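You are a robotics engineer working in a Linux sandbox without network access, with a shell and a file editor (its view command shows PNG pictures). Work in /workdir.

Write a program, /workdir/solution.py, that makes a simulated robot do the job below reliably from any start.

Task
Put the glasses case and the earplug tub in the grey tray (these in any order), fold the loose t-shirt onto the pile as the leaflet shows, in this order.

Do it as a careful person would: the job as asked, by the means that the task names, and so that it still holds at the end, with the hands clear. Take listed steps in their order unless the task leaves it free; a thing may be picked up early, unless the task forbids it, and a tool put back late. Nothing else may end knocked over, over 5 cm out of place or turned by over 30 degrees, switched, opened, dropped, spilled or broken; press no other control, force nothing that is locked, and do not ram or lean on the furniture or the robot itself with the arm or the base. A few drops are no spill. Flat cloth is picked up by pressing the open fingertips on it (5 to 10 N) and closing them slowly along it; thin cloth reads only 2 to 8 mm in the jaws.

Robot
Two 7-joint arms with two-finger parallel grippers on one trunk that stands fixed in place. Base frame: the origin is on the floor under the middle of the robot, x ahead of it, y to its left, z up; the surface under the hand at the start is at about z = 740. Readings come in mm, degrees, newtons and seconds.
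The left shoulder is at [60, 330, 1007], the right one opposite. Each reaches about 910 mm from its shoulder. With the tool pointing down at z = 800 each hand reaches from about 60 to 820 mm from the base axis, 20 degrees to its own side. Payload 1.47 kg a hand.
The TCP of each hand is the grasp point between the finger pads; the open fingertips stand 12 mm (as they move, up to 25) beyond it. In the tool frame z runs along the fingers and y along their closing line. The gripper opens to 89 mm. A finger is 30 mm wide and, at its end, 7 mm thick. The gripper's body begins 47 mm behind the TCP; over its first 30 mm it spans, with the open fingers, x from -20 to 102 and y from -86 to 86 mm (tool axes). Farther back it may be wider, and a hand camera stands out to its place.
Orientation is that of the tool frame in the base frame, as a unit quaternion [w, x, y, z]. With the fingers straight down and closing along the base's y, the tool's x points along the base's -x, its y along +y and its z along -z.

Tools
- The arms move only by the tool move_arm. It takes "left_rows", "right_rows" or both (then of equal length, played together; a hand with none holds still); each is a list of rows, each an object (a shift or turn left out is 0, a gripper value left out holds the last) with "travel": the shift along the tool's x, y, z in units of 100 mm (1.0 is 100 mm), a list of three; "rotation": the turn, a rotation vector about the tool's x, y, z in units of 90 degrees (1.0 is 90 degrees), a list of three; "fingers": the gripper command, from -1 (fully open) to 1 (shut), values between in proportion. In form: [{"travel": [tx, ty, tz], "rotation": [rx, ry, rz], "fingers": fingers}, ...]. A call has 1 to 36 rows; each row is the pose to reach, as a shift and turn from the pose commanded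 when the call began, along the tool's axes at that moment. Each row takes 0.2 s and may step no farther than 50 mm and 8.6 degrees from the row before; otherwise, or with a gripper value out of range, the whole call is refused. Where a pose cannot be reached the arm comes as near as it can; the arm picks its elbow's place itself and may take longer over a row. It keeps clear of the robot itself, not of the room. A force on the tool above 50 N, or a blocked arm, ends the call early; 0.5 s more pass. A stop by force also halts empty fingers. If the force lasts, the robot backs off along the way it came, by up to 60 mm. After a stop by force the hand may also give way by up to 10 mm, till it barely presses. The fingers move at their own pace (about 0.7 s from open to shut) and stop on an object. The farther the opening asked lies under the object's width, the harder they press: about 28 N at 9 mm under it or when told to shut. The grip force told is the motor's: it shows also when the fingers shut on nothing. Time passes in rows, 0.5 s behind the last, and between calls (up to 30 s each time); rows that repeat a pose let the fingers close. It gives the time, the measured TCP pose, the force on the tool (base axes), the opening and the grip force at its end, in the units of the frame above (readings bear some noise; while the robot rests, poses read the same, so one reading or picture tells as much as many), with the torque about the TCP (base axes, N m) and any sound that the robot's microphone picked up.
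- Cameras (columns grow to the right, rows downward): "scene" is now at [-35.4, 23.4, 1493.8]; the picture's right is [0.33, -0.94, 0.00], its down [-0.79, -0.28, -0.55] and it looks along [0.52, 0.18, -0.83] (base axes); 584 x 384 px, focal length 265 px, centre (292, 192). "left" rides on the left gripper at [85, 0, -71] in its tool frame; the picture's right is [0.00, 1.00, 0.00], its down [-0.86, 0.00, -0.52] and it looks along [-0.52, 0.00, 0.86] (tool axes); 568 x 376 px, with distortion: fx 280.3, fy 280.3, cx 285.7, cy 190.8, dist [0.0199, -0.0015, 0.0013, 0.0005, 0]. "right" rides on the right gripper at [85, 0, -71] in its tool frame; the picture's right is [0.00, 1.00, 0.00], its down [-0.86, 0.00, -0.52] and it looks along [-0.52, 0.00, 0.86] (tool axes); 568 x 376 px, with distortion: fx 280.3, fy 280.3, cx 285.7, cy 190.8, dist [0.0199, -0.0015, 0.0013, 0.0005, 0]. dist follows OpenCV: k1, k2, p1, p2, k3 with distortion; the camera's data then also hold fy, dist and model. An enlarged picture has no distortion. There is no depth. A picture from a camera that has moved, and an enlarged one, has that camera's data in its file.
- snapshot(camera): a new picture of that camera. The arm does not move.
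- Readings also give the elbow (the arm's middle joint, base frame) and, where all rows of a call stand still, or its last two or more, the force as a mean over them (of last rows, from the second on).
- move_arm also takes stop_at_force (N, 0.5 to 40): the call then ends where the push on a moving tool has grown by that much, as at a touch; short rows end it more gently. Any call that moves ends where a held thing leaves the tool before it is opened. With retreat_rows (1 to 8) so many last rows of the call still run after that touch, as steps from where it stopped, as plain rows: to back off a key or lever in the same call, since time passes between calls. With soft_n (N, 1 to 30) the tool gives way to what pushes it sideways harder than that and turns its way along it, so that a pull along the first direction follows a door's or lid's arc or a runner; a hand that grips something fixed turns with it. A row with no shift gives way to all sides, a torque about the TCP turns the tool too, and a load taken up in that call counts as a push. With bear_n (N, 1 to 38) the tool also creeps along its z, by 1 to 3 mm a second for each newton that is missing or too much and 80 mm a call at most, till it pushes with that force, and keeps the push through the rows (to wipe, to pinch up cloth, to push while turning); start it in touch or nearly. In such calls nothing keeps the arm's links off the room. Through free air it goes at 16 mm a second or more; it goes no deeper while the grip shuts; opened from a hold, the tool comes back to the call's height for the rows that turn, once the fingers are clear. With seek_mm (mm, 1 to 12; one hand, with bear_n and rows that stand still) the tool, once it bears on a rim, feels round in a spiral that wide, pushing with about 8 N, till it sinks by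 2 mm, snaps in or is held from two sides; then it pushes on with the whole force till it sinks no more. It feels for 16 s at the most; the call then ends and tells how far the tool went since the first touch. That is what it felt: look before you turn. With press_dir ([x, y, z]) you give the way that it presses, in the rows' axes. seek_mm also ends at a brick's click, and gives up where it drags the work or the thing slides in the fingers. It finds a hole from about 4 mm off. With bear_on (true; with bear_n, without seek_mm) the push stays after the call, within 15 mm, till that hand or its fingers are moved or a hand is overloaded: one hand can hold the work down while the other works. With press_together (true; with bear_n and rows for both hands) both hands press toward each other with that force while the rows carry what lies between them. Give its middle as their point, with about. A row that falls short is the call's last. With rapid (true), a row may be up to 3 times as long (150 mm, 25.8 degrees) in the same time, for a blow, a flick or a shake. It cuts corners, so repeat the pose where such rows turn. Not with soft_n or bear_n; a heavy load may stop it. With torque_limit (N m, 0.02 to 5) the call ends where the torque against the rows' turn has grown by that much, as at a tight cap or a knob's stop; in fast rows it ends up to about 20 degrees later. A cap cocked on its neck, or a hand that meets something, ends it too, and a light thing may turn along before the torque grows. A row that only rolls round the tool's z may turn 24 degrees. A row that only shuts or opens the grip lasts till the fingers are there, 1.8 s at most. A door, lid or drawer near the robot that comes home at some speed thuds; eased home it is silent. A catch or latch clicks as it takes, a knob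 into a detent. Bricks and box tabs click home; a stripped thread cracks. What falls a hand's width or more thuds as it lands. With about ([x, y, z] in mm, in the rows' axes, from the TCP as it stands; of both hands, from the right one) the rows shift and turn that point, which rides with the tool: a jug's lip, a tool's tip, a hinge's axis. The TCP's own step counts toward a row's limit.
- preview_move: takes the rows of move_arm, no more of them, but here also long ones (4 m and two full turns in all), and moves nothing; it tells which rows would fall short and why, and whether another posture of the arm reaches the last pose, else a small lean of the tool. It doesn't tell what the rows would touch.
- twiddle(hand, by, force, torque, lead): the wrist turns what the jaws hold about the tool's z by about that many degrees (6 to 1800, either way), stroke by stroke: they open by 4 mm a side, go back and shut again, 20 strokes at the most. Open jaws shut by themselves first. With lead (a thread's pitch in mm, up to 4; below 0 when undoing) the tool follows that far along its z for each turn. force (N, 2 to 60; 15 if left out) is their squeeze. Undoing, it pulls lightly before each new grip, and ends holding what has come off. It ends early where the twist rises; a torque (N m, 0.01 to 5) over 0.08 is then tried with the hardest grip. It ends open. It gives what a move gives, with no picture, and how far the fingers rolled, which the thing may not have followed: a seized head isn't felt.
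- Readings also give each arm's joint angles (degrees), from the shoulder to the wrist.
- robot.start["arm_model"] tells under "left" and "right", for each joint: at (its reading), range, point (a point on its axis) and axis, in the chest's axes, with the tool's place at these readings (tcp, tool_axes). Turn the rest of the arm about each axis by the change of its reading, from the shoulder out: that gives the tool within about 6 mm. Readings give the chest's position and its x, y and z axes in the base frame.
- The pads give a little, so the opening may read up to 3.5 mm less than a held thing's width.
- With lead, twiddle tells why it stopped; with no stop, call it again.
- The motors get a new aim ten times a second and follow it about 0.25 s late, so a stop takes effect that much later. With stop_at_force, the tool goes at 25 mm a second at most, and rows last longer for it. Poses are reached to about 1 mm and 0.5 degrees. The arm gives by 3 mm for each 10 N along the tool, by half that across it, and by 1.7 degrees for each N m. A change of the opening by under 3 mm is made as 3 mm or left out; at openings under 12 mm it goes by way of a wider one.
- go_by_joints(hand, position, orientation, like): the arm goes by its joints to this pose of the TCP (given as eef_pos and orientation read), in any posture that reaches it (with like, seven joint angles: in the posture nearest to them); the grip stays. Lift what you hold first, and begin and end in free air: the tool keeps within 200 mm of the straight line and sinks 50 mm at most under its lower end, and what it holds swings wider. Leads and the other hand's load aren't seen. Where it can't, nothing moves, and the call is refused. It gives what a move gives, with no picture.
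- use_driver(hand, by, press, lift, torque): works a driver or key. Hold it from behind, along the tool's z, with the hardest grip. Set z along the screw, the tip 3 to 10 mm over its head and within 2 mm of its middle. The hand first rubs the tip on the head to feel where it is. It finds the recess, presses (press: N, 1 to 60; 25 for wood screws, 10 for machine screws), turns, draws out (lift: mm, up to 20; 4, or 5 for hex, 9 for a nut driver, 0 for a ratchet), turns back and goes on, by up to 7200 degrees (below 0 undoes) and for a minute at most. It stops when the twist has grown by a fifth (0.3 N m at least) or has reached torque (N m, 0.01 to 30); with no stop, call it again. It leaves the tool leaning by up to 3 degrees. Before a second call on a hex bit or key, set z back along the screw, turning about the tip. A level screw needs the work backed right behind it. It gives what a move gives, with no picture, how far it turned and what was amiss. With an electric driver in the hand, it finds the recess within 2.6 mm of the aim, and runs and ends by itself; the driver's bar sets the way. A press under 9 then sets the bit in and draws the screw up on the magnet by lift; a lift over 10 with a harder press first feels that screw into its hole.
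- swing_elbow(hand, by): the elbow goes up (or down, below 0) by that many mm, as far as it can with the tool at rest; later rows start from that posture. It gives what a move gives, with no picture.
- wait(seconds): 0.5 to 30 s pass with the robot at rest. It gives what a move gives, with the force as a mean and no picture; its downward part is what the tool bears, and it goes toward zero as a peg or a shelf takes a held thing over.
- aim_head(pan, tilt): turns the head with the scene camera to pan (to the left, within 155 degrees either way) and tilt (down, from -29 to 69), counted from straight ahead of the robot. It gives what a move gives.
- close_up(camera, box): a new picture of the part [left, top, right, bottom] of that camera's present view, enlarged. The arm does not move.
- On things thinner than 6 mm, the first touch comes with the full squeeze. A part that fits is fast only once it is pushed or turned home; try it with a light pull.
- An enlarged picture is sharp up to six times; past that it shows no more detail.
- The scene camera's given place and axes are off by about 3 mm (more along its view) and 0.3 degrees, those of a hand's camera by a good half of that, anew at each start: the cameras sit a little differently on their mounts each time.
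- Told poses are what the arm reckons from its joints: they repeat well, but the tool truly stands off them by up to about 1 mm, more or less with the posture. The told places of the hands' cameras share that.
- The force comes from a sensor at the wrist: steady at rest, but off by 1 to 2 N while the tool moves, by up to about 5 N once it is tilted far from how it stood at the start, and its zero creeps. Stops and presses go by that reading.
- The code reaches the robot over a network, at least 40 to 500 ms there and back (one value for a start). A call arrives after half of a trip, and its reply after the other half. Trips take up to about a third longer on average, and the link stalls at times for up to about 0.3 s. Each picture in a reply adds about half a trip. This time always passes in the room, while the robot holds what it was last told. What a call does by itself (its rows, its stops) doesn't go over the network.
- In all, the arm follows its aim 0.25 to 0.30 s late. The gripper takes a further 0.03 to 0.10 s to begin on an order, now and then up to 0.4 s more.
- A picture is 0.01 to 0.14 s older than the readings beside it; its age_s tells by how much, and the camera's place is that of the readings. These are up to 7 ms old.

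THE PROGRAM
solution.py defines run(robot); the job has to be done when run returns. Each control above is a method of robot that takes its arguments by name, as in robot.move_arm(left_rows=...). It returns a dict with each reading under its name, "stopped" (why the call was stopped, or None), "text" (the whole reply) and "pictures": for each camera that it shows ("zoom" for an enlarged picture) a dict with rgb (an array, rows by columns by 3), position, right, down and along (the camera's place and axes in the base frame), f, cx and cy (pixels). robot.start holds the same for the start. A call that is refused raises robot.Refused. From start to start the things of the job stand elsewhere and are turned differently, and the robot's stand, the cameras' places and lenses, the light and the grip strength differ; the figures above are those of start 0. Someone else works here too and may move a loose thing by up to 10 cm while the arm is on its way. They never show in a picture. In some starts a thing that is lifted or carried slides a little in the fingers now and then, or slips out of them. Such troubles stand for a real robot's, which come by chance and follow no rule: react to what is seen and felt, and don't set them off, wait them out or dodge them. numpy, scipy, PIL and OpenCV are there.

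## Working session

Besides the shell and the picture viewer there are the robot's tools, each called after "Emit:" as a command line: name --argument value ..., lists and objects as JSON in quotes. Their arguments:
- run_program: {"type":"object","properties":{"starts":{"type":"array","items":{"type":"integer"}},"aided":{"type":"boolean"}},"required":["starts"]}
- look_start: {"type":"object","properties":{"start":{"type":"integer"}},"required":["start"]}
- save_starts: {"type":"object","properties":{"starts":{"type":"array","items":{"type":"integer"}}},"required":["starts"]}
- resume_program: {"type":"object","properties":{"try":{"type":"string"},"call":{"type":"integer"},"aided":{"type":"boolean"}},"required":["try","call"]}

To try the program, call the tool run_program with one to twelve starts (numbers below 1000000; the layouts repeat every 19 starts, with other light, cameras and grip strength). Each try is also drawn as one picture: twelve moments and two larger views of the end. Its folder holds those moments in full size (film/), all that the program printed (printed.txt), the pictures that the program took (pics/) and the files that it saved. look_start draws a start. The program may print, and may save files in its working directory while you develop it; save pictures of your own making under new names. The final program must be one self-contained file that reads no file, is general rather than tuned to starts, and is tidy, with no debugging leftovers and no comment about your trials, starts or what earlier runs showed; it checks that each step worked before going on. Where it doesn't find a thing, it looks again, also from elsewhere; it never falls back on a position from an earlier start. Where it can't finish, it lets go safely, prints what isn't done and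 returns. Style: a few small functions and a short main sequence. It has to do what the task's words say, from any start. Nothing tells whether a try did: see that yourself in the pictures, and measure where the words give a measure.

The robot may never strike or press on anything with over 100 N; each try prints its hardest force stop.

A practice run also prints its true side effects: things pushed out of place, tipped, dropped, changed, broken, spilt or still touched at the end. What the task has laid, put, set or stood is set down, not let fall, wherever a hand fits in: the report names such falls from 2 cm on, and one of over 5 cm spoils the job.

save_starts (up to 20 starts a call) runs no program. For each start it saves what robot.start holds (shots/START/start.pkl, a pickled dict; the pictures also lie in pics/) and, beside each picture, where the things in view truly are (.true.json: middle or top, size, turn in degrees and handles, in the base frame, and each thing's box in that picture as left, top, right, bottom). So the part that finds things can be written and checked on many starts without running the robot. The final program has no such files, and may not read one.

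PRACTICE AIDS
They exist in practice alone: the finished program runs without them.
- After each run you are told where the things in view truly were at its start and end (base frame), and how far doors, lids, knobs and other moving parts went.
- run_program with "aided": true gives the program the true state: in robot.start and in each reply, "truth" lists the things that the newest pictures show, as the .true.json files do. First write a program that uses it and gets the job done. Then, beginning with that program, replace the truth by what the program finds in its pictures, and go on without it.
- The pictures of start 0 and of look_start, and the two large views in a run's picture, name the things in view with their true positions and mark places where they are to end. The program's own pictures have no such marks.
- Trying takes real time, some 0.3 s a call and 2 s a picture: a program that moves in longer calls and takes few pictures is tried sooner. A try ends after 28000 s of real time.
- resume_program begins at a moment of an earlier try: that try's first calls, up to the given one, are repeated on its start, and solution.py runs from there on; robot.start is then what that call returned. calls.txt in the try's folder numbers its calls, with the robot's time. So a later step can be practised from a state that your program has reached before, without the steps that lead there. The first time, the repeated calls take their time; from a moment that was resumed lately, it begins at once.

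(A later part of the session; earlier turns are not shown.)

Emit:
run_program --starts '[1007,1009,1014,1016,1017,1018,1019,1020,1022,1023,1024,1025]'

```text
start 1007: the program ran to its end; ended at 588 s after 291 calls; force stops 0; side effects: none; picture: runs/041_start1007/film.png
truly, at the start (base frame, mm): glasses case middle [378.0, -100.0, 799.0], turned -78.0 degrees; grey tray inside top [718.0, -80.0, 744.0], turned -90.0 degrees; earplug tub middle [488.0, -80.0, 796.0], turned -90.0 degrees; orange work t-shirt middle [486.0, 316.0, 761.0], its own corners (two of the hem, then the upper outer ends) [[383.0, 340.0, 761.0], [432.0, 302.0, 759.0], [383.0, 331.0, 741.0], [348.0, 510.0, 741.0]], the middle of its top edge [558.0, 448.0, 741.0], 25% lying open; folded work t-shirt middle [452.0, -114.0, 769.0], turned -89.0 degrees; folded work t-shirt middle [469.0, -109.0, 749.0], turned -91.0 degrees; grey tray middle [718.0, -80.0, 755.0], turned -90.0 degrees
truly, at the end (base frame, mm): glasses case middle [717.0, -115.0, 764.0], turned -90.0 degrees; grey tray inside top [718.0, -80.0, 744.0], turned -90.0 degrees; earplug tub middle [715.0, 3.0, 761.0], turned -13.0 degrees; orange work t-shirt middle [446.0, -117.0, 792.0], its own corners (two of the hem, then the upper outer ends) [[567.0, -17.0, 790.0], [556.0, -137.0, 785.0], [430.0, -82.0, 799.0], [545.0, -22.0, 791.0]], the middle of its top edge [625.0, -95.0, 781.0], 25% lying open; folded work t-shirt middle [452.0, -113.0, 769.0], turned -89.0 degrees; folded work t-shirt middle [469.0, -109.0, 749.0], turned -91.0 degrees; grey tray middle [718.0, -80.0, 755.0], turned -90.0 degrees
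Done.

start 1009: the program ran to its end; ended at 1406 s after 577 calls; force stops 0; side effects: none; picture: runs/041_start1009/film.png
truly, at the start (base frame, mm): glasses case middle [478.0, -200.0, 799.0], turned -78.0 degrees; grey tray inside top [818.0, -180.0, 744.0], turned -90.0 degrees; earplug tub middle [588.0, -180.0, 796.0], turned -90.0 degrees; orange work t-shirt middle [664.0, 274.0, 761.0], its own corners (two of the hem, then the upper outer ends) [[560.0, 276.0, 761.0], [615.0, 249.0, 759.0], [561.0, 267.0, 741.0], [489.0, 434.0, 741.0]], the middle of its top edge [707.0, 418.0, 741.0], 25% lying open; folded work t-shirt middle [552.0, -214.0, 769.0], turned -89.0 degrees; folded work t-shirt middle [569.0, -209.0, 749.0], turned -91.0 degrees
truly, at the end (base frame, mm): glasses case middle [817.0, -219.0, 764.0], turned -89.0 degrees; grey tray inside top [818.0, -180.0, 744.0], turned -90.0 degrees; earplug tub middle [815.0, -102.0, 761.0], turned -15.0 degrees; orange work t-shirt middle [535.0, -210.0, 792.0], its own corners (two of the hem, then the upper outer ends) [[695.0, -115.0, 792.0], [651.0, -285.0, 794.0], [541.0, -138.0, 801.0], [626.0, -142.0, 795.0]], the middle of its top edge [701.0, -192.0, 782.0], 25% lying open; folded work t-shirt middle [552.0, -214.0, 769.0], turned -89.0 degrees; folded work t-shirt middle [569.0, -209.0, 749.0], turned -91.0 degrees
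Setback with the t-shirt: the shirt, 699 by 285, is not a straight strip.
Setback with the t-shirt: the shirt does not lie flat.
Done.

start 1014: the program ran to its end; ended at 1440 s after 652 calls; force stops 0; side effects: none; picture: runs/041_start1014/film.png
truly, at the start (base frame, mm): glasses case middle [328.0, -200.0, 799.0], turned -78.0 degrees; grey tray inside top [668.0, -180.0, 744.0], turned -90.0 degrees; earplug tub middle [438.0, -180.0, 796.0], turned -90.0 degrees; orange work t-shirt middle [420.0, 316.0, 761.0], its own corners (two of the hem, then the upper outer ends) [[324.0, 358.0, 761.0], [366.0, 312.0, 759.0], [323.0, 350.0, 741.0], [321.0, 532.0, 741.0]], the middle of its top edge [516.0, 432.0, 741.0], 25% lying open; folded work t-shirt middle [402.0, -214.0, 769.0], turned -89.0 degrees; folded work t-shirt middle [419.0, -209.0, 749.0], turned -91.0 degrees; grey tray middle [668.0, -180.0, 755.0], turned -90.0 degrees
truly, at the end (base frame, mm): glasses case middle [668.0, -214.0, 764.0], turned -90.0 degrees; grey tray inside top [668.0, -180.0, 744.0], turned -90.0 degrees; earplug tub middle [669.0, -93.0, 761.0], turned -12.0 degrees; orange work t-shirt middle [388.0, -205.0, 791.0], its own corners (two of the hem, then the upper outer ends) [[568.0, -150.0, 793.0], [510.0, -242.0, 798.0], [381.0, -143.0, 801.0], [453.0, -153.0, 788.0]], the middle of its top edge [557.0, -192.0, 793.0], 26% lying open; folded work t-shirt middle [402.0, -214.0, 769.0], turned -89.0 degrees; folded work t-shirt middle [419.0, -209.0, 749.0], turned -91.0 degrees; grey tray middle [668.0, -180.0, 755.0], turned -90.0 degrees
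Setback with the t-shirt: its edges are not on the pile's, it is not the pile's size, something stands up.
Setback with the t-shirt: a hand holds no cloth.
Done.

start 1016: the program ran to its end; ended at 605 s after 292 calls; force stops 0; side effects: none; picture: runs/041_start1016/film.png
truly, at the start (base frame, mm): glasses case middle [328.0, -250.0, 799.0], turned -78.0 degrees; grey tray inside top [668.0, -230.0, 744.0], turned -90.0 degrees; earplug tub middle [438.0, -230.0, 796.0], turned -90.0 degrees; orange work t-shirt middle [467.0, 276.0, 761.0], its own corners (two of the hem, then the upper outer ends) [[363.0, 288.0, 761.0], [416.0, 256.0, 759.0], [364.0, 279.0, 741.0], [308.0, 453.0, 741.0]], the middle of its top edge [524.0, 415.0, 741.0], 25% lying open; folded work t-shirt middle [402.0, -264.0, 769.0], turned -89.0 degrees; folded work t-shirt middle [419.0, -259.0, 749.0], turned -91.0 degrees; grey tray middle [668.0, -230.0, 755.0], turned -90.0 degrees
truly, at the end (base frame, mm): glasses case middle [668.0, -265.0, 764.0], turned -91.0 degrees; grey tray inside top [668.0, -230.0, 744.0], turned -90.0 degrees; earplug tub middle [668.0, -144.0, 761.0], turned -1.0 degrees; orange work t-shirt middle [387.0, -245.0, 792.0], its own corners (two of the hem, then the upper outer ends) [[545.0, -211.0, 788.0], [540.0, -279.0, 783.0], [378.0, -206.0, 799.0], [486.0, -165.0, 790.0]], the middle of its top edge [556.0, -256.0, 783.0], 26% lying open; folded work t-shirt middle [402.0, -263.0, 769.0], turned -89.0 degrees; folded work t-shirt middle [419.0, -259.0, 749.0], turned -91.0 degrees; grey tray middle [668.0, -230.0, 755.0], turned -90.0 degrees
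Done.

start 1017: the program ran to its end; ended at 2089 s after 843 calls; force stops 0; side effects: none; picture: runs/041_start1017/film.png
truly, at the start (base frame, mm): glasses case middle [428.0, -250.0, 799.0], turned -78.0 degrees; grey tray inside top [768.0, -230.0, 744.0], turned -90.0 degrees; earplug tub middle [538.0, -230.0, 796.0], turned -90.0 degrees; orange work t-shirt middle [532.0, 211.0, 761.0], its own corners (two of the hem, then the upper outer ends) [[427.0, 216.0, 761.0], [482.0, 188.0, 759.0], [428.0, 208.0, 741.0], [362.0, 377.0, 741.0]], the middle of its top edge [580.0, 353.0, 741.0], 25% lying open; folded work t-shirt middle [502.0, -264.0, 769.0], turned -89.0 degrees; folded work t-shirt middle [519.0, -259.0, 749.0], turned -91.0 degrees
truly, at the end (base frame, mm): glasses case middle [767.0, -265.0, 764.0], turned -89.0 degrees; grey tray inside top [768.0, -230.0, 744.0], turned -90.0 degrees; earplug tub middle [764.0, -145.0, 761.0], turned -11.0 degrees; orange work t-shirt middle [494.0, -257.0, 792.0], its own corners (two of the hem, then the upper outer ends) [[661.0, -203.0, 790.0], [627.0, -290.0, 785.0], [506.0, -184.0, 799.0], [576.0, -205.0, 792.0]], the middle of its top edge [669.0, -244.0, 787.0], 26% lying open; folded work t-shirt middle [502.0, -264.0, 769.0], turned -89.0 degrees; folded work t-shirt middle [519.0, -259.0, 749.0], turned -91.0 degrees; grey tray middle [768.0, -230.0, 755.0], turned -90.0 degrees
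Setback with the t-shirt: something sticks out.
Setback with the t-shirt: the shirt does not lie flat.
Setback with the t-shirt: a hand holds no cloth.
Setback with the t-shirt: the shirt does not lie flat.
Setback with the t-shirt: something sticks out.
Giving up: the t-shirt does not lie neatly on the pile. Not done: t-shirt onto the pile.

start 1018: the program ran to its end; ended at 2059 s after 910 calls; force stops 0; side effects: none; picture: runs/041_start1018/film.png
truly, at the start (base frame, mm): glasses case middle [328.0, -250.0, 799.0], turned -78.0 degrees; grey tray inside top [668.0, -230.0, 744.0], turned -90.0 degrees; earplug tub middle [438.0, -230.0, 796.0], turned -90.0 degrees; orange work t-shirt middle [486.0, 234.0, 761.0], its own corners (two of the hem, then the upper outer ends) [[381.0, 231.0, 761.0], [438.0, 207.0, 759.0], [383.0, 222.0, 741.0], [303.0, 386.0, 741.0]], the middle of its top edge [522.0, 379.0, 741.0], 25% lying open; folded work t-shirt middle [402.0, -264.0, 769.0], turned -89.0 degrees; folded work t-shirt middle [419.0, -259.0, 749.0], turned -91.0 degrees; grey tray middle [668.0, -230.0, 755.0], turned -90.0 degrees; t-shirt leaflet middle [845.0, -234.0, 873.0], turned -89.0 degrees
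truly, at the end (base frame, mm): glasses case middle [670.0, -264.0, 764.0], turned -90.0 degrees; grey tray inside top [668.0, -230.0, 744.0], turned -90.0 degrees; earplug tub middle [668.0, -146.0, 761.0], turned -11.0 degrees; orange work t-shirt middle [392.0, -244.0, 795.0], its own corners (two of the hem, then the upper outer ends) [[539.0, -174.0, 799.0], [529.0, -327.0, 785.0], [406.0, -179.0, 807.0], [481.0, -215.0, 795.0]], the middle of its top edge [558.0, -259.0, 781.0], 26% lying open; folded work t-shirt middle [402.0, -264.0, 769.0], turned -89.0 degrees; folded work t-shirt middle [419.0, -259.0, 749.0], turned -91.0 degrees; grey tray middle [668.0, -230.0, 755.0], turned -90.0 degrees
Setback with the t-shirt: it is not the pile's size.
Setback with the t-shirt: it is not the pile's size, something sticks out.
Setback with the t-shirt: the shirt does not lie flat.
solution.py:154: RuntimeWarning: Mean of empty slice.
  return Frame(tip, bearing(points[np.linalg.norm(points - tip, axis=1) < 50].mean(0) - tip))
  ret = um.true_divide(
Setback with the t-shirt: the shirt does not lie flat.
Setback with the t-shirt: it is not the pile's size, something sticks out, something stands up, its collar is off the middle, its collar is creased.
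Giving up: the t-shirt does not lie neatly on the pile. Not done: t-shirt onto the pile.

start 1019: the program ran to its end; ended at 517 s after 284 calls; force stops 0; side effects: none; picture: runs/041_start1019/film.png
truly, at the start (base frame, mm): glasses case middle [378.0, -200.0, 799.0], turned -78.0 degrees; grey tray inside top [718.0, -180.0, 744.0], turned -90.0 degrees; earplug tub middle [488.0, -180.0, 796.0], turned -90.0 degrees; orange work t-shirt middle [543.0, 250.0, 761.0], its own corners (two of the hem, then the upper outer ends) [[445.0, 288.0, 761.0], [488.0, 243.0, 759.0], [444.0, 279.0, 741.0], [433.0, 461.0, 741.0]], the middle of its top edge [633.0, 370.0, 741.0], 25% lying open; folded work t-shirt middle [452.0, -214.0, 769.0], turned -89.0 degrees; folded work t-shirt middle [469.0, -209.0, 749.0], turned -91.0 degrees; grey tray middle [718.0, -180.0, 755.0], turned -90.0 degrees
truly, at the end (base frame, mm): glasses case middle [719.0, -218.0, 764.0], turned -90.0 degrees; grey tray inside top [718.0, -180.0, 744.0], turned -90.0 degrees; earplug tub middle [717.0, -98.0, 761.0], turned -11.0 degrees; orange work t-shirt middle [433.0, -212.0, 791.0], its own corners (two of the hem, then the upper outer ends) [[588.0, -151.0, 801.0], [536.0, -288.0, 797.0], [418.0, -168.0, 800.0], [527.0, -135.0, 789.0]], the middle of its top edge [593.0, -200.0, 787.0], 26% lying open; folded work t-shirt middle [452.0, -213.0, 769.0], turned -89.0 degrees; folded work t-shirt middle [469.0, -209.0, 749.0], turned -91.0 degrees; grey tray middle [718.0, -180.0, 755.0], turned -90.0 degrees
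Done.

start 1020: the program ran to its end; ended at 1927 s after 843 calls; force stops 0; side effects: none; picture: runs/041_start1020/film.png
truly, at the start (base frame, mm): glasses case middle [428.0, -100.0, 799.0], turned -78.0 degrees; grey tray inside top [768.0, -80.0, 744.0], turned -90.0 degrees; earplug tub middle [538.0, -80.0, 796.0], turned -90.0 degrees; orange work t-shirt middle [578.0, 365.0, 761.0], its own corners (two of the hem, then the upper outer ends) [[476.0, 391.0, 761.0], [524.0, 352.0, 759.0], [476.0, 382.0, 741.0], [444.0, 561.0, 741.0]], the middle of its top edge [653.0, 495.0, 741.0], 25% lying open; folded work t-shirt middle [502.0, -114.0, 769.0], turned -89.0 degrees; folded work t-shirt middle [519.0, -109.0, 749.0], turned -91.0 degrees; grey tray middle [768.0, -80.0, 755.0], turned -90.0 degrees
truly, at the end (base frame, mm): glasses case middle [763.0, -117.0, 764.0], turned -90.0 degrees; grey tray inside top [768.0, -80.0, 744.0], turned -90.0 degrees; earplug tub middle [763.0, 4.0, 761.0], turned -15.0 degrees; orange work t-shirt middle [519.0, 453.0, 746.0], its own corners (two of the hem, then the upper outer ends) [[458.0, 107.0, 745.0], [643.0, 117.0, 742.0], [770.0, 634.0, 741.0], [532.0, 588.0, 753.0]], the middle of its top edge [462.0, 757.0, 742.0], 71% lying open; folded work t-shirt middle [502.0, -114.0, 769.0], turned -89.0 degrees; folded work t-shirt middle [519.0, -109.0, 749.0], turned -91.0 degrees
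Setback with the t-shirt: it is not the pile's size, something stands up, its collar is creased.
Setback with the t-shirt: the shirt does not lie flat.
Setback with the t-shirt: the shirt does not lie flat.
Setback with the t-shirt: the shirt does not lie flat.
Setback with the t-shirt: the shirt does not lie flat.
Setback with the t-shirt: the shirt does not lie flat.
Setback with the t-shirt: the shirt does not lie flat.
Giving up: the t-shirt does not lie neatly on the pile. Not done: t-shirt onto the pile.

start 1022: the program ran to its end; ended at 1820 s after 910 calls; force stops 0; side effects: none; picture: runs/041_start1022/film.png
truly, at the start (base frame, mm): glasses case middle [428.0, -250.0, 799.0], turned -78.0 degrees; grey tray inside top [768.0, -230.0, 744.0], turned -90.0 degrees; earplug tub middle [538.0, -230.0, 796.0], turned -90.0 degrees; orange work t-shirt middle [495.0, 243.0, 761.0], its own corners (two of the hem, then the upper outer ends) [[396.0, 278.0, 761.0], [440.0, 235.0, 759.0], [395.0, 270.0, 741.0], [380.0, 451.0, 741.0]], the middle of its top edge [581.0, 366.0, 741.0], 25% lying open; folded work t-shirt middle [502.0, -264.0, 769.0], turned -89.0 degrees; folded work t-shirt middle [519.0, -259.0, 749.0], turned -91.0 degrees
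truly, at the end (base frame, mm): glasses case middle [766.0, -263.0, 764.0], turned -90.0 degrees; grey tray inside top [768.0, -230.0, 744.0], turned -90.0 degrees; earplug tub middle [763.0, -142.0, 761.0], turned -12.0 degrees; orange work t-shirt middle [491.0, -245.0, 793.0], its own corners (two of the hem, then the upper outer ends) [[660.0, -174.0, 795.0], [621.0, -304.0, 786.0], [481.0, -181.0, 798.0], [567.0, -182.0, 793.0]], the middle of its top edge [661.0, -238.0, 791.0], 26% lying open; folded work t-shirt middle [502.0, -264.0, 769.0], turned -89.0 degrees; folded work t-shirt middle [519.0, -259.0, 749.0], turned -91.0 degrees; grey tray middle [768.0, -230.0, 755.0], turned -90.0 degrees
Setback with the t-shirt: something sticks out.
Setback with the t-shirt: it is not the pile's size.
Setback with the t-shirt: the shirt does not lie flat.
Setback with the t-shirt: something sticks out.
Giving up: the t-shirt does not lie neatly on the pile. Not done: t-shirt onto the pile.

start 1023: the program ran to its end; ended at 1666 s after 720 calls; force stops 0; side effects: none; picture: runs/041_start1023/film.png
truly, at the start (base frame, mm): glasses case middle [378.0, -200.0, 799.0], turned -78.0 degrees; grey tray inside top [718.0, -180.0, 744.0], turned -90.0 degrees; earplug tub middle [488.0, -180.0, 796.0], turned -90.0 degrees; orange work t-shirt middle [579.0, 282.0, 761.0], its own corners (two of the hem, then the upper outer ends) [[477.0, 309.0, 761.0], [525.0, 270.0, 759.0], [477.0, 300.0, 741.0], [446.0, 480.0, 741.0]], the middle of its top edge [655.0, 412.0, 741.0], 25% lying open; folded work t-shirt middle [452.0, -214.0, 769.0], turned -89.0 degrees; folded work t-shirt middle [469.0, -209.0, 749.0], turned -91.0 degrees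; grey tray middle [718.0, -180.0, 755.0], turned -90.0 degrees
truly, at the end (base frame, mm): glasses case middle [716.0, -215.0, 764.0], turned -90.0 degrees; grey tray inside top [718.0, -180.0, 744.0], turned -90.0 degrees; earplug tub middle [715.0, -93.0, 761.0], turned -11.0 degrees; orange work t-shirt middle [439.0, -192.0, 791.0], its own corners (two of the hem, then the upper outer ends) [[609.0, -132.0, 796.0], [588.0, -276.0, 784.0], [453.0, -117.0, 799.0], [534.0, -134.0, 789.0]], the middle of its top edge [608.0, -208.0, 782.0], 27% lying open; folded work t-shirt middle [452.0, -213.0, 769.0], turned -89.0 degrees; folded work t-shirt middle [469.0, -209.0, 749.0], turned -91.0 degrees; grey tray middle [718.0, -180.0, 755.0], turned -90.0 degrees
Setback with the t-shirt: it is not the pile's size.
Setback with the t-shirt: the shirt does not lie flat.
Done.

start 1024: the program ran to its end; ended at 1755 s after 823 calls; force stops 0; side effects: none; picture: runs/041_start1024/film.png
truly, at the start (base frame, mm): glasses case middle [327.0, -91.0, 799.0], turned -78.0 degrees; grey tray inside top [668.0, -80.0, 744.0], turned -90.0 degrees; earplug tub middle [437.0, -71.0, 796.0], turned -90.0 degrees; orange work t-shirt middle [417.0, 388.0, 761.0], its own corners (two of the hem, then the upper outer ends) [[324.0, 437.0, 761.0], [362.0, 388.0, 759.0], [322.0, 428.0, 741.0], [333.0, 610.0, 741.0]], the middle of its top edge [520.0, 496.0, 741.0], 25% lying open; folded work t-shirt middle [400.0, -105.0, 769.0], turned -89.0 degrees; folded work t-shirt middle [418.0, -99.0, 749.0], turned -91.0 degrees; grey tray middle [668.0, -80.0, 755.0], turned -90.0 degrees
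truly, at the end (base frame, mm): glasses case middle [667.0, -115.0, 764.0], turned -89.0 degrees; grey tray inside top [668.0, -80.0, 744.0], turned -90.0 degrees; earplug tub middle [670.0, 3.0, 761.0], turned -11.0 degrees; orange work t-shirt middle [520.0, 347.0, 771.0], its own corners (two of the hem, then the upper outer ends) [[537.0, 113.0, 755.0], [560.0, 277.0, 762.0], [705.0, 354.0, 747.0], [463.0, 360.0, 741.0]], the middle of its top edge [602.0, 337.0, 744.0], 18% lying open; folded work t-shirt middle [401.0, -104.0, 769.0], turned -89.0 degrees; folded work t-shirt middle [418.0, -99.0, 749.0], turned -91.0 degrees; grey tray middle [668.0, -80.0, 755.0], turned -90.0 degrees
Setback with the t-shirt: something sticks out.
Setback with the t-shirt: the shirt does not lie flat.
Setback with the t-shirt: the shirt does not lie flat.
Setback with the t-shirt: the shirt does not lie flat.
Setback with the t-shirt: a hand holds no cloth.
Giving up: the t-shirt does not lie neatly on the pile. Not done: t-shirt onto the pile.

start 1025: the program ran to its end; ended at 496 s after 255 calls; force stops 0; side effects: none; picture: runs/041_start1025/film.png
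truly, at the start (base frame, mm): glasses case middle [328.0, -250.0, 799.0], turned -78.0 degrees; grey tray inside top [668.0, -230.0, 744.0], turned -90.0 degrees; earplug tub middle [438.0, -230.0, 796.0], turned -90.0 degrees; orange work t-shirt middle [478.0, 265.0, 761.0], its own corners (two of the hem, then the upper outer ends) [[376.0, 287.0, 761.0], [425.0, 250.0, 759.0], [376.0, 279.0, 741.0], [338.0, 457.0, 741.0]], the middle of its top edge [549.0, 397.0, 741.0], 25% lying open; folded work t-shirt middle [402.0, -264.0, 769.0], turned -89.0 degrees; folded work t-shirt middle [419.0, -259.0, 749.0], turned -91.0 degrees; grey tray middle [668.0, -230.0, 755.0], turned -90.0 degrees; t-shirt leaflet middle [846.0, -318.0, 873.0], turned -90.0 degrees
truly, at the end (base frame, mm): glasses case middle [666.0, -265.0, 764.0], turned -89.0 degrees; grey tray inside top [668.0, -230.0, 744.0], turned -90.0 degrees; earplug tub middle [665.0, -142.0, 761.0], turned -12.0 degrees; orange work t-shirt middle [393.0, -245.0, 792.0], its own corners (two of the hem, then the upper outer ends) [[555.0, -179.0, 793.0], [551.0, -322.0, 789.0], [381.0, -203.0, 801.0], [476.0, -186.0, 793.0]], the middle of its top edge [561.0, -240.0, 786.0], 26% lying open; folded work t-shirt middle [402.0, -264.0, 769.0], turned -89.0 degrees; folded work t-shirt middle [419.0, -259.0, 749.0], turned -91.0 degrees; grey tray middle [668.0, -230.0, 755.0], turned -90.0 degrees
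Done.
```

```bash
cd /workdir; ls; ls dev; ls -d */ | head -80; wc -l solution.py dev/src/*.py
```

```text
dev
pics
runs
shots
solution.py
start0
build.py
cache_scans.py
collar.py
exp.py
faces.py
fake.py
hand.py
hemoff.py
hires.py
kin.py
lg.py
lib0.py
packets.py
pats.py
pics.py
relief.py
rs.sh
scans.py
skew.py
solution_041.py
src
src_027
src_028
src_029
src_030
src_037
src_038
src_039
src_040
src_041
stages.py
strips.py
t_face.py
t_final.py
t_flaws.py
t_gates.py
t_neck.py
t_neck2.py
t_stand.py
t_vis.py
tops.py
trails.py
variants.py
vis.py
widths.py
zooms.py
dev/
pics/
runs/
shots/
start0/
 1000 solution.py
   52 dev/src/a_head.py
  299 dev/src/b_vision.py
  189 dev/src/c_motion.py
   95 dev/src/d_tray.py
  365 dev/src/e_shirt.py
   76 dev/src/z_dev.py
 2076 total
```

```bash
cd /workdir; cat dev/src/a_head.py dev/src/b_vision.py
```

```text
"""Puts the earplug tub and the glasses case in the tray, then folds the loose t-shirt onto the pile.

Lengths are in mm and angles in degrees, in the base frame. The shirt is folded on the free part of the
table, left of the pile, with its collar to the left.
"""
from collections import namedtuple
from contextlib import suppress

import cv2
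import numpy as np
from scipy.ndimage import binary_fill_holes, map_coordinates
from scipy.optimize import least_squares
from scipy.spatial.transform import Rotation

LEFT, RIGHT = HANDS = ("left", "right")
TABLE_Z, PILE_Z = 740.0, 779.0
PILE_LENGTH, PILE_WIDTH, FOLDED_HEIGHT = 362.0, 286.0, 24.0
TRAY_LENGTH, TRAY_WIDTH, TRAY_RIM_Z, TRAY_FLOOR_Z = 260.0, 120.0, 770.0, 744.0

# One half of the flat shirt's outline, as (distance from the collar, distance from the middle line).
NECK, SHOULDER, SLEEVE, CUFF, ARMPIT, HEM = np.array(
    [[0, 77], [59, 210], [188, 358], [299, 289], [284, 240], [682, 236]], float)


class Setback(Exception):
    """A step did not work out; the message says what was seen or felt."""


def unit(angle):
    return np.array([np.cos(np.radians(angle)), np.sin(np.radians(angle))])


def bearing(vector):
    return np.degrees(np.arctan2(vector[1], vector[0]))


def nearest_turn(angle, to, period=360):
    return to + (angle - to + period / 2) % period - period / 2


class Frame(namedtuple("Frame", "origin angle")):
    """A place and a direction on the table; its points are given as (along, to the left)."""

    def axes(self):
        return np.array([unit(self.angle), unit(self.angle + 90)])

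    def at(self, points):
        return self.origin + np.asarray(points, float) @ self.axes()

    def local(self, points):
        return (np.asarray(points, float) - self.origin) @ self.axes().T


# ---------------------------------------------------------------- seeing

CELL = 2.0
GRID = np.stack(np.meshgrid(np.arange(60, 1160, CELL), np.arange(-700, 1200, CELL), indexing="ij"), -1)
PILE_GRID = np.stack(np.meshgrid(np.arange(-240, 240, CELL), np.arange(-200, 200, CELL), indexing="ij"), -1)


def project(picture, points):
    """Pixel positions of points in the base frame."""
    rays = points - picture["position"]
    depth = np.maximum(rays @ picture["along"], 1.0)
    x = np.clip(rays @ picture["right"] / depth, -2, 2)
    y = np.clip(rays @ picture["down"] / depth, -2, 2)
    k1, k2, p1, p2, k3 = picture.get("dist", np.zeros(5))
    r2 = x * x + y * y
    radial = 1 + r2 * (k1 + r2 * (k2 + r2 * k3))
    x, y = x * radial + 2 * p1 * x * y + p2 * (r2 + 2 * x * x), y * radial + p1 * (r2 + 2 * y * y) + 2 * p2 * x * y
    return np.stack([picture["cx"] + picture["f"] * x, picture["cy"] + picture.get("fy", picture["f"]) * y], -1)


def from_above(picture, z):
    """The picture's colours on the table grid, as if all lay at height z; black where it doesn't see."""
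    pixels = project(picture, np.dstack([GRID, np.full(GRID.shape[:2], z)])).astype(np.float32) - 0.5
    smooth = cv2.GaussianBlur(picture["rgb"].astype(np.float32), (0, 0), 0.7)
    return np.moveaxis(cv2.remap(smooth, pixels, None, cv2.INTER_LINEAR), -1, 0)


def sample(values, points):
    """The values of a map on the table grid at these points."""
    return map_coordinates(values, ((points - GRID[0, 0]) / CELL).T, order=1, mode="nearest", output=float)


def is_orange(r, g, b):
    return (r > 40) & (g < 0.72 * r) & (b < 0.56 * r)


def is_blue(r, g, b):
    return (b > 35) & (r < 0.62 * b) & (g < 0.9 * b)


def is_green(r, g, b):
    return (g > 35) & (r < 0.78 * g) & (b < 0.82 * g)


def is_dark_grey(r, g, b):
    bright, dim = np.maximum.reduce([r, g, b]), np.minimum.reduce([r, g, b])
    grey = (bright > 0) & (dim > 0.65 * bright)
    return grey & (g < 0.74 * np.median(g[grey])) if grey.any() else grey


def within(frame, along, across):
    """Mask of a rectangle in a frame, given by its two ranges."""
    a, b = np.moveaxis(frame.local(GRID), -1, 0)
    return (a > along[0]) & (a < along[1]) & (b > across[0]) & (b < across[1])


def near(point, radius):
    return np.linalg.norm(GRID - point, axis=-1) < radius


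def disc(size):
    return cv2.getStructuringElement(cv2.MORPH_ELLIPSE, (int(size / CELL) | 1,) * 2)


def morph(mask, operation, size):
    return cv2.morphologyEx(mask.astype(np.uint8), operation, disc(size)) > 0


def largest(mask):
    """The largest patch of a mask, with its holes filled."""
    count, labels, stats, _ = cv2.connectedComponentsWithStats(mask.astype(np.uint8))
    if count < 2:
        return mask
    return binary_fill_holes(labels == 1 + np.argmax(stats[1:, cv2.CC_STAT_AREA]))


def area(mask):
    return mask.sum() * CELL ** 2


def footprint(picture, colour, low, high):
    """Where an upright thing of that colour stands that reaches from height low to height high."""
    return colour(*from_above(picture, low)) & colour(*from_above(picture, high))


def bounding_box(mask):
    """Frame in the middle of a mask's smallest rectangle, along its long side; and its length and width."""
    middle, (length, width), angle = cv2.minAreaRect(GRID[mask].astype(np.float32))
    if length < width:
        length, width, angle = width, length, angle + 90
    return Frame(np.array(middle), angle), length + CELL, width + CELL


def corner(mask, direction):
    """The mask's outermost corner in a direction, as a frame that points into the mask."""
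    points = GRID[mask]
    if len(points) < 100:
        raise Setback("no cloth where a corner should be")
    height = points @ unit(direction)
    tip = points[height > height.max() - 1.5].mean(0)
    return Frame(tip, bearing(points[np.linalg.norm(points - tip, axis=1) < 50].mean(0) - tip))


def far_corner(mask):
    """The corner on the mask's far side that stands out most from its middle."""
    rays = GRID[mask] - GRID[mask].mean(0)
    rays = rays[rays[:, 0] > 0.5 * rays[:, 0].max()]
    return corner(mask, bearing(rays[np.argmax(np.linalg.norm(rays, axis=1))]))


def trace(*corners, spacing=12):
    """Evenly spaced points along a chain of corners."""
    return np.vstack([np.linspace(p, q, int(np.linalg.norm(np.subtract(q, p)) / spacing) + 1, endpoint=False)
                      for p, q in zip(corners, corners[1:])])


def fit_outline(mask, outline, guesses):
    """The frame in which an outline lies best on the mask's edge, and the share of it within 12 mm of that."""
    inside = mask.astype(np.uint8)
    depth = cv2.distanceTransform(inside, cv2.DIST_L2, 5) - cv2.distanceTransform(1 - inside, cv2.DIST_L2, 5)
    depth = CELL * (depth - 0.5 * np.sign(depth))

    def gaps(p):
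        return sample(depth, Frame(p[:2], p[2]).at(outline))

    def refine(guess):
        p = np.array([*guess.origin, guess.angle])
        for scale in (30, 5):
            result = least_squares(gaps, p, loss="cauchy", f_scale=scale, x_scale=[1, 1, 0.2], max_nfev=40)
            p = result.x
        return result

    best = min(map(refine, guesses), key=lambda result: result.cost)
    return Frame(best.x[:2], best.x[2]), np.mean(np.abs(best.fun) < 12)


def find_pile(picture):
    """Frame in the middle of the pile, pointing to its collar."""
    solid = morph(footprint(picture, is_orange, TABLE_Z + 10, PILE_Z - 3), cv2.MORPH_OPEN, 6)
    solid = binary_fill_holes(morph(solid, cv2.MORPH_CLOSE, 14)).astype(np.float32)
    cover = [cv2.blur(solid, (int((PILE_WIDTH + rim) / CELL), int((PILE_LENGTH + rim) / CELL))) for rim in (-20, 40)]
    middle = GRID[np.unravel_index(np.argmax(cover[0] - 0.7 * cover[1]), solid.shape)]
    x, y = PILE_LENGTH / 2 - 5, PILE_WIDTH / 2 - 4
    outline = trace((x - 45, y), (-x, y), (-x, -y), (x - 45, -y))
    pile, match = fit_outline(solid > 0, outline, [Frame(middle, angle) for angle in (-12, 0, 12)])
    return pile if match > 0.6 else None


def find_tray(picture, pile):
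    """Frame in the middle of the tray, along it and pointing left."""
    def outlined(r, g, b):
        dark = is_dark_grey(r, g, b) | is_green(r, g, b) | is_blue(r, g, b)
        return binary_fill_holes(morph(dark & (GRID[..., 0] > pile.origin[0] - PILE_LENGTH / 2), cv2.MORPH_CLOSE, 8))

    solid = morph(footprint(picture, outlined, TABLE_Z + 2, TRAY_RIM_Z), cv2.MORPH_OPEN, 50)
    count, labels = cv2.connectedComponents(solid.astype(np.uint8))
    for label in range(1, count):
        tray, length, width = bounding_box(labels == label)
        if abs(length - TRAY_LENGTH) < 25 and abs(width - TRAY_WIDTH) < 22:
            return Frame(tray.origin, nearest_turn(tray.angle, 90, 180))
    return None


def fit_tray(picture, tray):
    """The frame near a first estimate in which the picture steps from dark to light all round the tray's rim."""
    light = np.log(from_above(picture, TRAY_RIM_Z).sum(0) + 10)
    half = np.array([TRAY_LENGTH, TRAY_WIDTH]) / 2 - 2
    rim = trace((1, 1), (-1, 1), (-1, -1), (1, -1), (1, 1), spacing=0.12)

    def contrast(frame):
        outside, inside = (sample(light, frame.at(rim * (half + gap))) for gap in (3, -3))
        return np.clip(outside - inside, 0, 0.4).sum()

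    for step in (4, 1):
        shifts = step * np.arange(-5, 6)
        tray = max((Frame(tray.origin + (x, y), tray.angle + turn) for x in shifts for y in shifts
                    for turn in step * np.arange(-1, 1.1, 0.5)), key=contrast)
    return tray


Thing = namedtuple("Thing", "name colour low high length width place")
TUB = Thing("earplug tub", is_green, 26, 34, 50, 50, 84)
CASE = Thing("glasses case", is_blue, 10, 33, 148, 53, -36)


def find_thing(picture, thing, pile):
    """Frame in the middle of a thing, and the height it stands at; its colour shows from low to high above that."""
    for floor in (PILE_Z, TRAY_FLOOR_Z):
        solid = footprint(picture, thing.colour, floor + thing.low, floor + thing.high)
        solid = largest(morph(solid, cv2.MORPH_CLOSE, 14))
        if area(solid) > 0.35 * thing.length * thing.width:
            place = bounding_box(solid)[0]
            if floor != PILE_Z or np.all(np.abs(pile.local(place.origin)) < [PILE_LENGTH / 2, PILE_WIDTH / 2]):
                return place, floor
    return None, None


def cloth_mask(picture, pile, around=None):
    """The loose shirt on the table, or its part within a hand's breadth of a point."""
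    free = (GRID[..., 0] > pile.origin[0] - 215) & ~within(pile, (-215, 235), (-200, PILE_WIDTH / 2 + 8))
    mask = morph(is_orange(*from_above(picture, TABLE_Z + 4)) & free, cv2.MORPH_CLOSE, 8)
    return largest(morph(mask if around is None else mask & near(around, 110), cv2.MORPH_OPEN, 6))


def find_shirt(mask, least_match):
    """Frame at the collar, pointing to the hem, of a shirt whose collar and far side lie flat; else None."""
    top = trace(NECK * (1, -1), (22, -30), (22, 30), NECK, SHOULDER, (3 * SHOULDER + SLEEVE) / 4)
    guesses = [Frame(corner(mask, angle + 35).origin - Frame(0, angle).at(HEM), angle) for angle in range(-150, -80, 15)]
    shirt, match = fit_outline(mask, np.vstack([top, trace((7 * ARMPIT + HEM) / 8, HEM)]), guesses)
    collar_miss = np.linalg.norm(fit_outline(mask, top, [shirt])[0].origin - shirt.origin)
    hem_miss = np.linalg.norm(corner(mask, shirt.angle + 35).origin - shirt.at(HEM))
    return shirt if match > least_match and collar_miss < 30 and hem_miss < 70 else None


def shade(light):
    """How bright each point is beside the cloth around it; the lettering is darker."""
    return light / np.maximum(cv2.morphologyEx(light, cv2.MORPH_CLOSE, np.ones((13, 13))), 1)


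def is_face_up(picture, shirt):
    """Whether the print shows that the shirt bears on its chest."""
    chest = shade(from_above(picture, TABLE_Z + 4)[0])[within(shirt, (135, 225), (-70, 70))]
    return np.percentile(chest, 1.5) < 0.79


def end_point(mask, strip, side):
    """The point on the end of a strip that lies a finger's breadth in from its left (1) or right (-1) side."""
    if area(mask) < 3000:
        raise Setback("no cloth where the end of the shirt should be")
    along, across = strip.local(GRID[mask]).T * [[1], [side]]
    lane = across[along > along.max() - 80].max() - 25
    return strip.at((along[np.abs(across - lane) < 12].max(initial=0), side * lane))


def edge_point(mask, shirt, out):
    """The point on a shirt's upper edge that lies so far out from its middle line, in the shirt's frame."""
    along, across = shirt.local(GRID[mask]).T
    lane = np.abs(across - out) < 4
    if not lane.any():
        raise Setback("no cloth where the shoulder should be")
    return np.array([along[lane].min(), out])


def relief(pictures, pile):
    """Heights above the pile and colours on its grid: at each point the height at which the pictures agree best."""
    def weave(picture):
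        light = np.log(picture["rgb"].sum(2, dtype=np.float32) + 30)
        fine = cv2.GaussianBlur(light, (0, 0), 0.6) - cv2.GaussianBlur(light, (0, 0), 4)
        fine /= np.sqrt(cv2.GaussianBlur(fine * fine, (0, 0), 4) + 1e-5)
        return np.dstack([fine, picture["rgb"].astype(np.float32)])

    images, levels, costs, colours = list(map(weave, pictures)), np.arange(-42, 80, 2.0), [], []
    for level in levels:
        points = np.dstack([pile.at(PILE_GRID), np.full(PILE_GRID.shape[:2], PILE_Z + level)])
        views = np.array([cv2.remap(image, project(picture, points).astype(np.float32) - 0.5, None, cv2.INTER_CUBIC)
                          for picture, image in zip(pictures, images)])
        costs.append(cv2.GaussianBlur(views[..., 0].var(0), (0, 0), 2.5))
        colours.append(np.median(views[..., 1:], 0))
    best = cv2.medianBlur(np.argmin(costs, 0).astype(np.uint8), 7)
    return levels[best], np.moveaxis(np.take_along_axis(np.array(colours), best[None, ..., None], 0)[0], -1, 0)


def on_the_pile(heights, colours):
    """Mask on the pile's grid of the cloth that lies on top of the pile."""
    return largest(morph(is_orange(*colours) & (heights > 7), cv2.MORPH_OPEN, 12))


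def bumps(heights, colours, limit):
    """Up to four places where the shirt on the pile stands up from its usual height by more than the limit."""
    top = morph(on_the_pile(heights, colours), cv2.MORPH_ERODE, 12)
    if not top.any():
        return []
    solid = cv2.GaussianBlur(cv2.morphologyEx(heights, cv2.MORPH_OPEN, disc(18)), (0, 0), 2)
    excess, found = (solid - min(np.median(heights[top]), FOLDED_HEIGHT)) * top, []
    while excess.max() > limit and len(found) < 4:
        found.append(PILE_GRID[np.unravel_index(np.argmax(excess), top.shape)])
        excess[np.linalg.norm(PILE_GRID - found[-1], axis=-1) < 55] = 0
    return found


def flaws(heights, colours):
    """What is amiss with the shirt on the pile, by the leaflet's measures."""
    top, shades = on_the_pile(heights, colours), shade(colours[0])
    ink = (shades < 0.8) & morph(top, cv2.MORPH_ERODE, 40) & (PILE_GRID[..., 0] < 50)
    if area(ink) < 1200:
        return ["its front is not on top"]
    size = np.array([PILE_LENGTH, PILE_WIDTH])
    edges = np.array([PILE_GRID[top].min(0) - 3, PILE_GRID[top].max(0) + 3])
    margins = [np.argmax(view[view.any(1)], axis=1) * CELL for view in (top, top[:, ::-1], top.T)]
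    chest = np.median(PILE_GRID[ink], 0)
    neck = np.all(np.abs(PILE_GRID - chest - (112, 0)) < (28, 45), axis=-1)
    tests = {"its edges are not on the pile's": np.abs(edges - [-size / 2, size / 2]).max() > 23,
             "it is not the pile's size": np.abs(edges[1] - edges[0] - size).max() > 23,
             "something sticks out": max(np.median(margin) - margin.min() for margin in margins) > 15,
             "something stands up": len(bumps(heights, colours, 15)) > 0,
             "its collar is off the middle": abs(chest[1] - edges[:, 1].mean()) > 25,
             "its collar is creased": np.percentile(shades[neck], 8) < 0.83}
    return [flaw for flaw, found in tests.items() if found]
```

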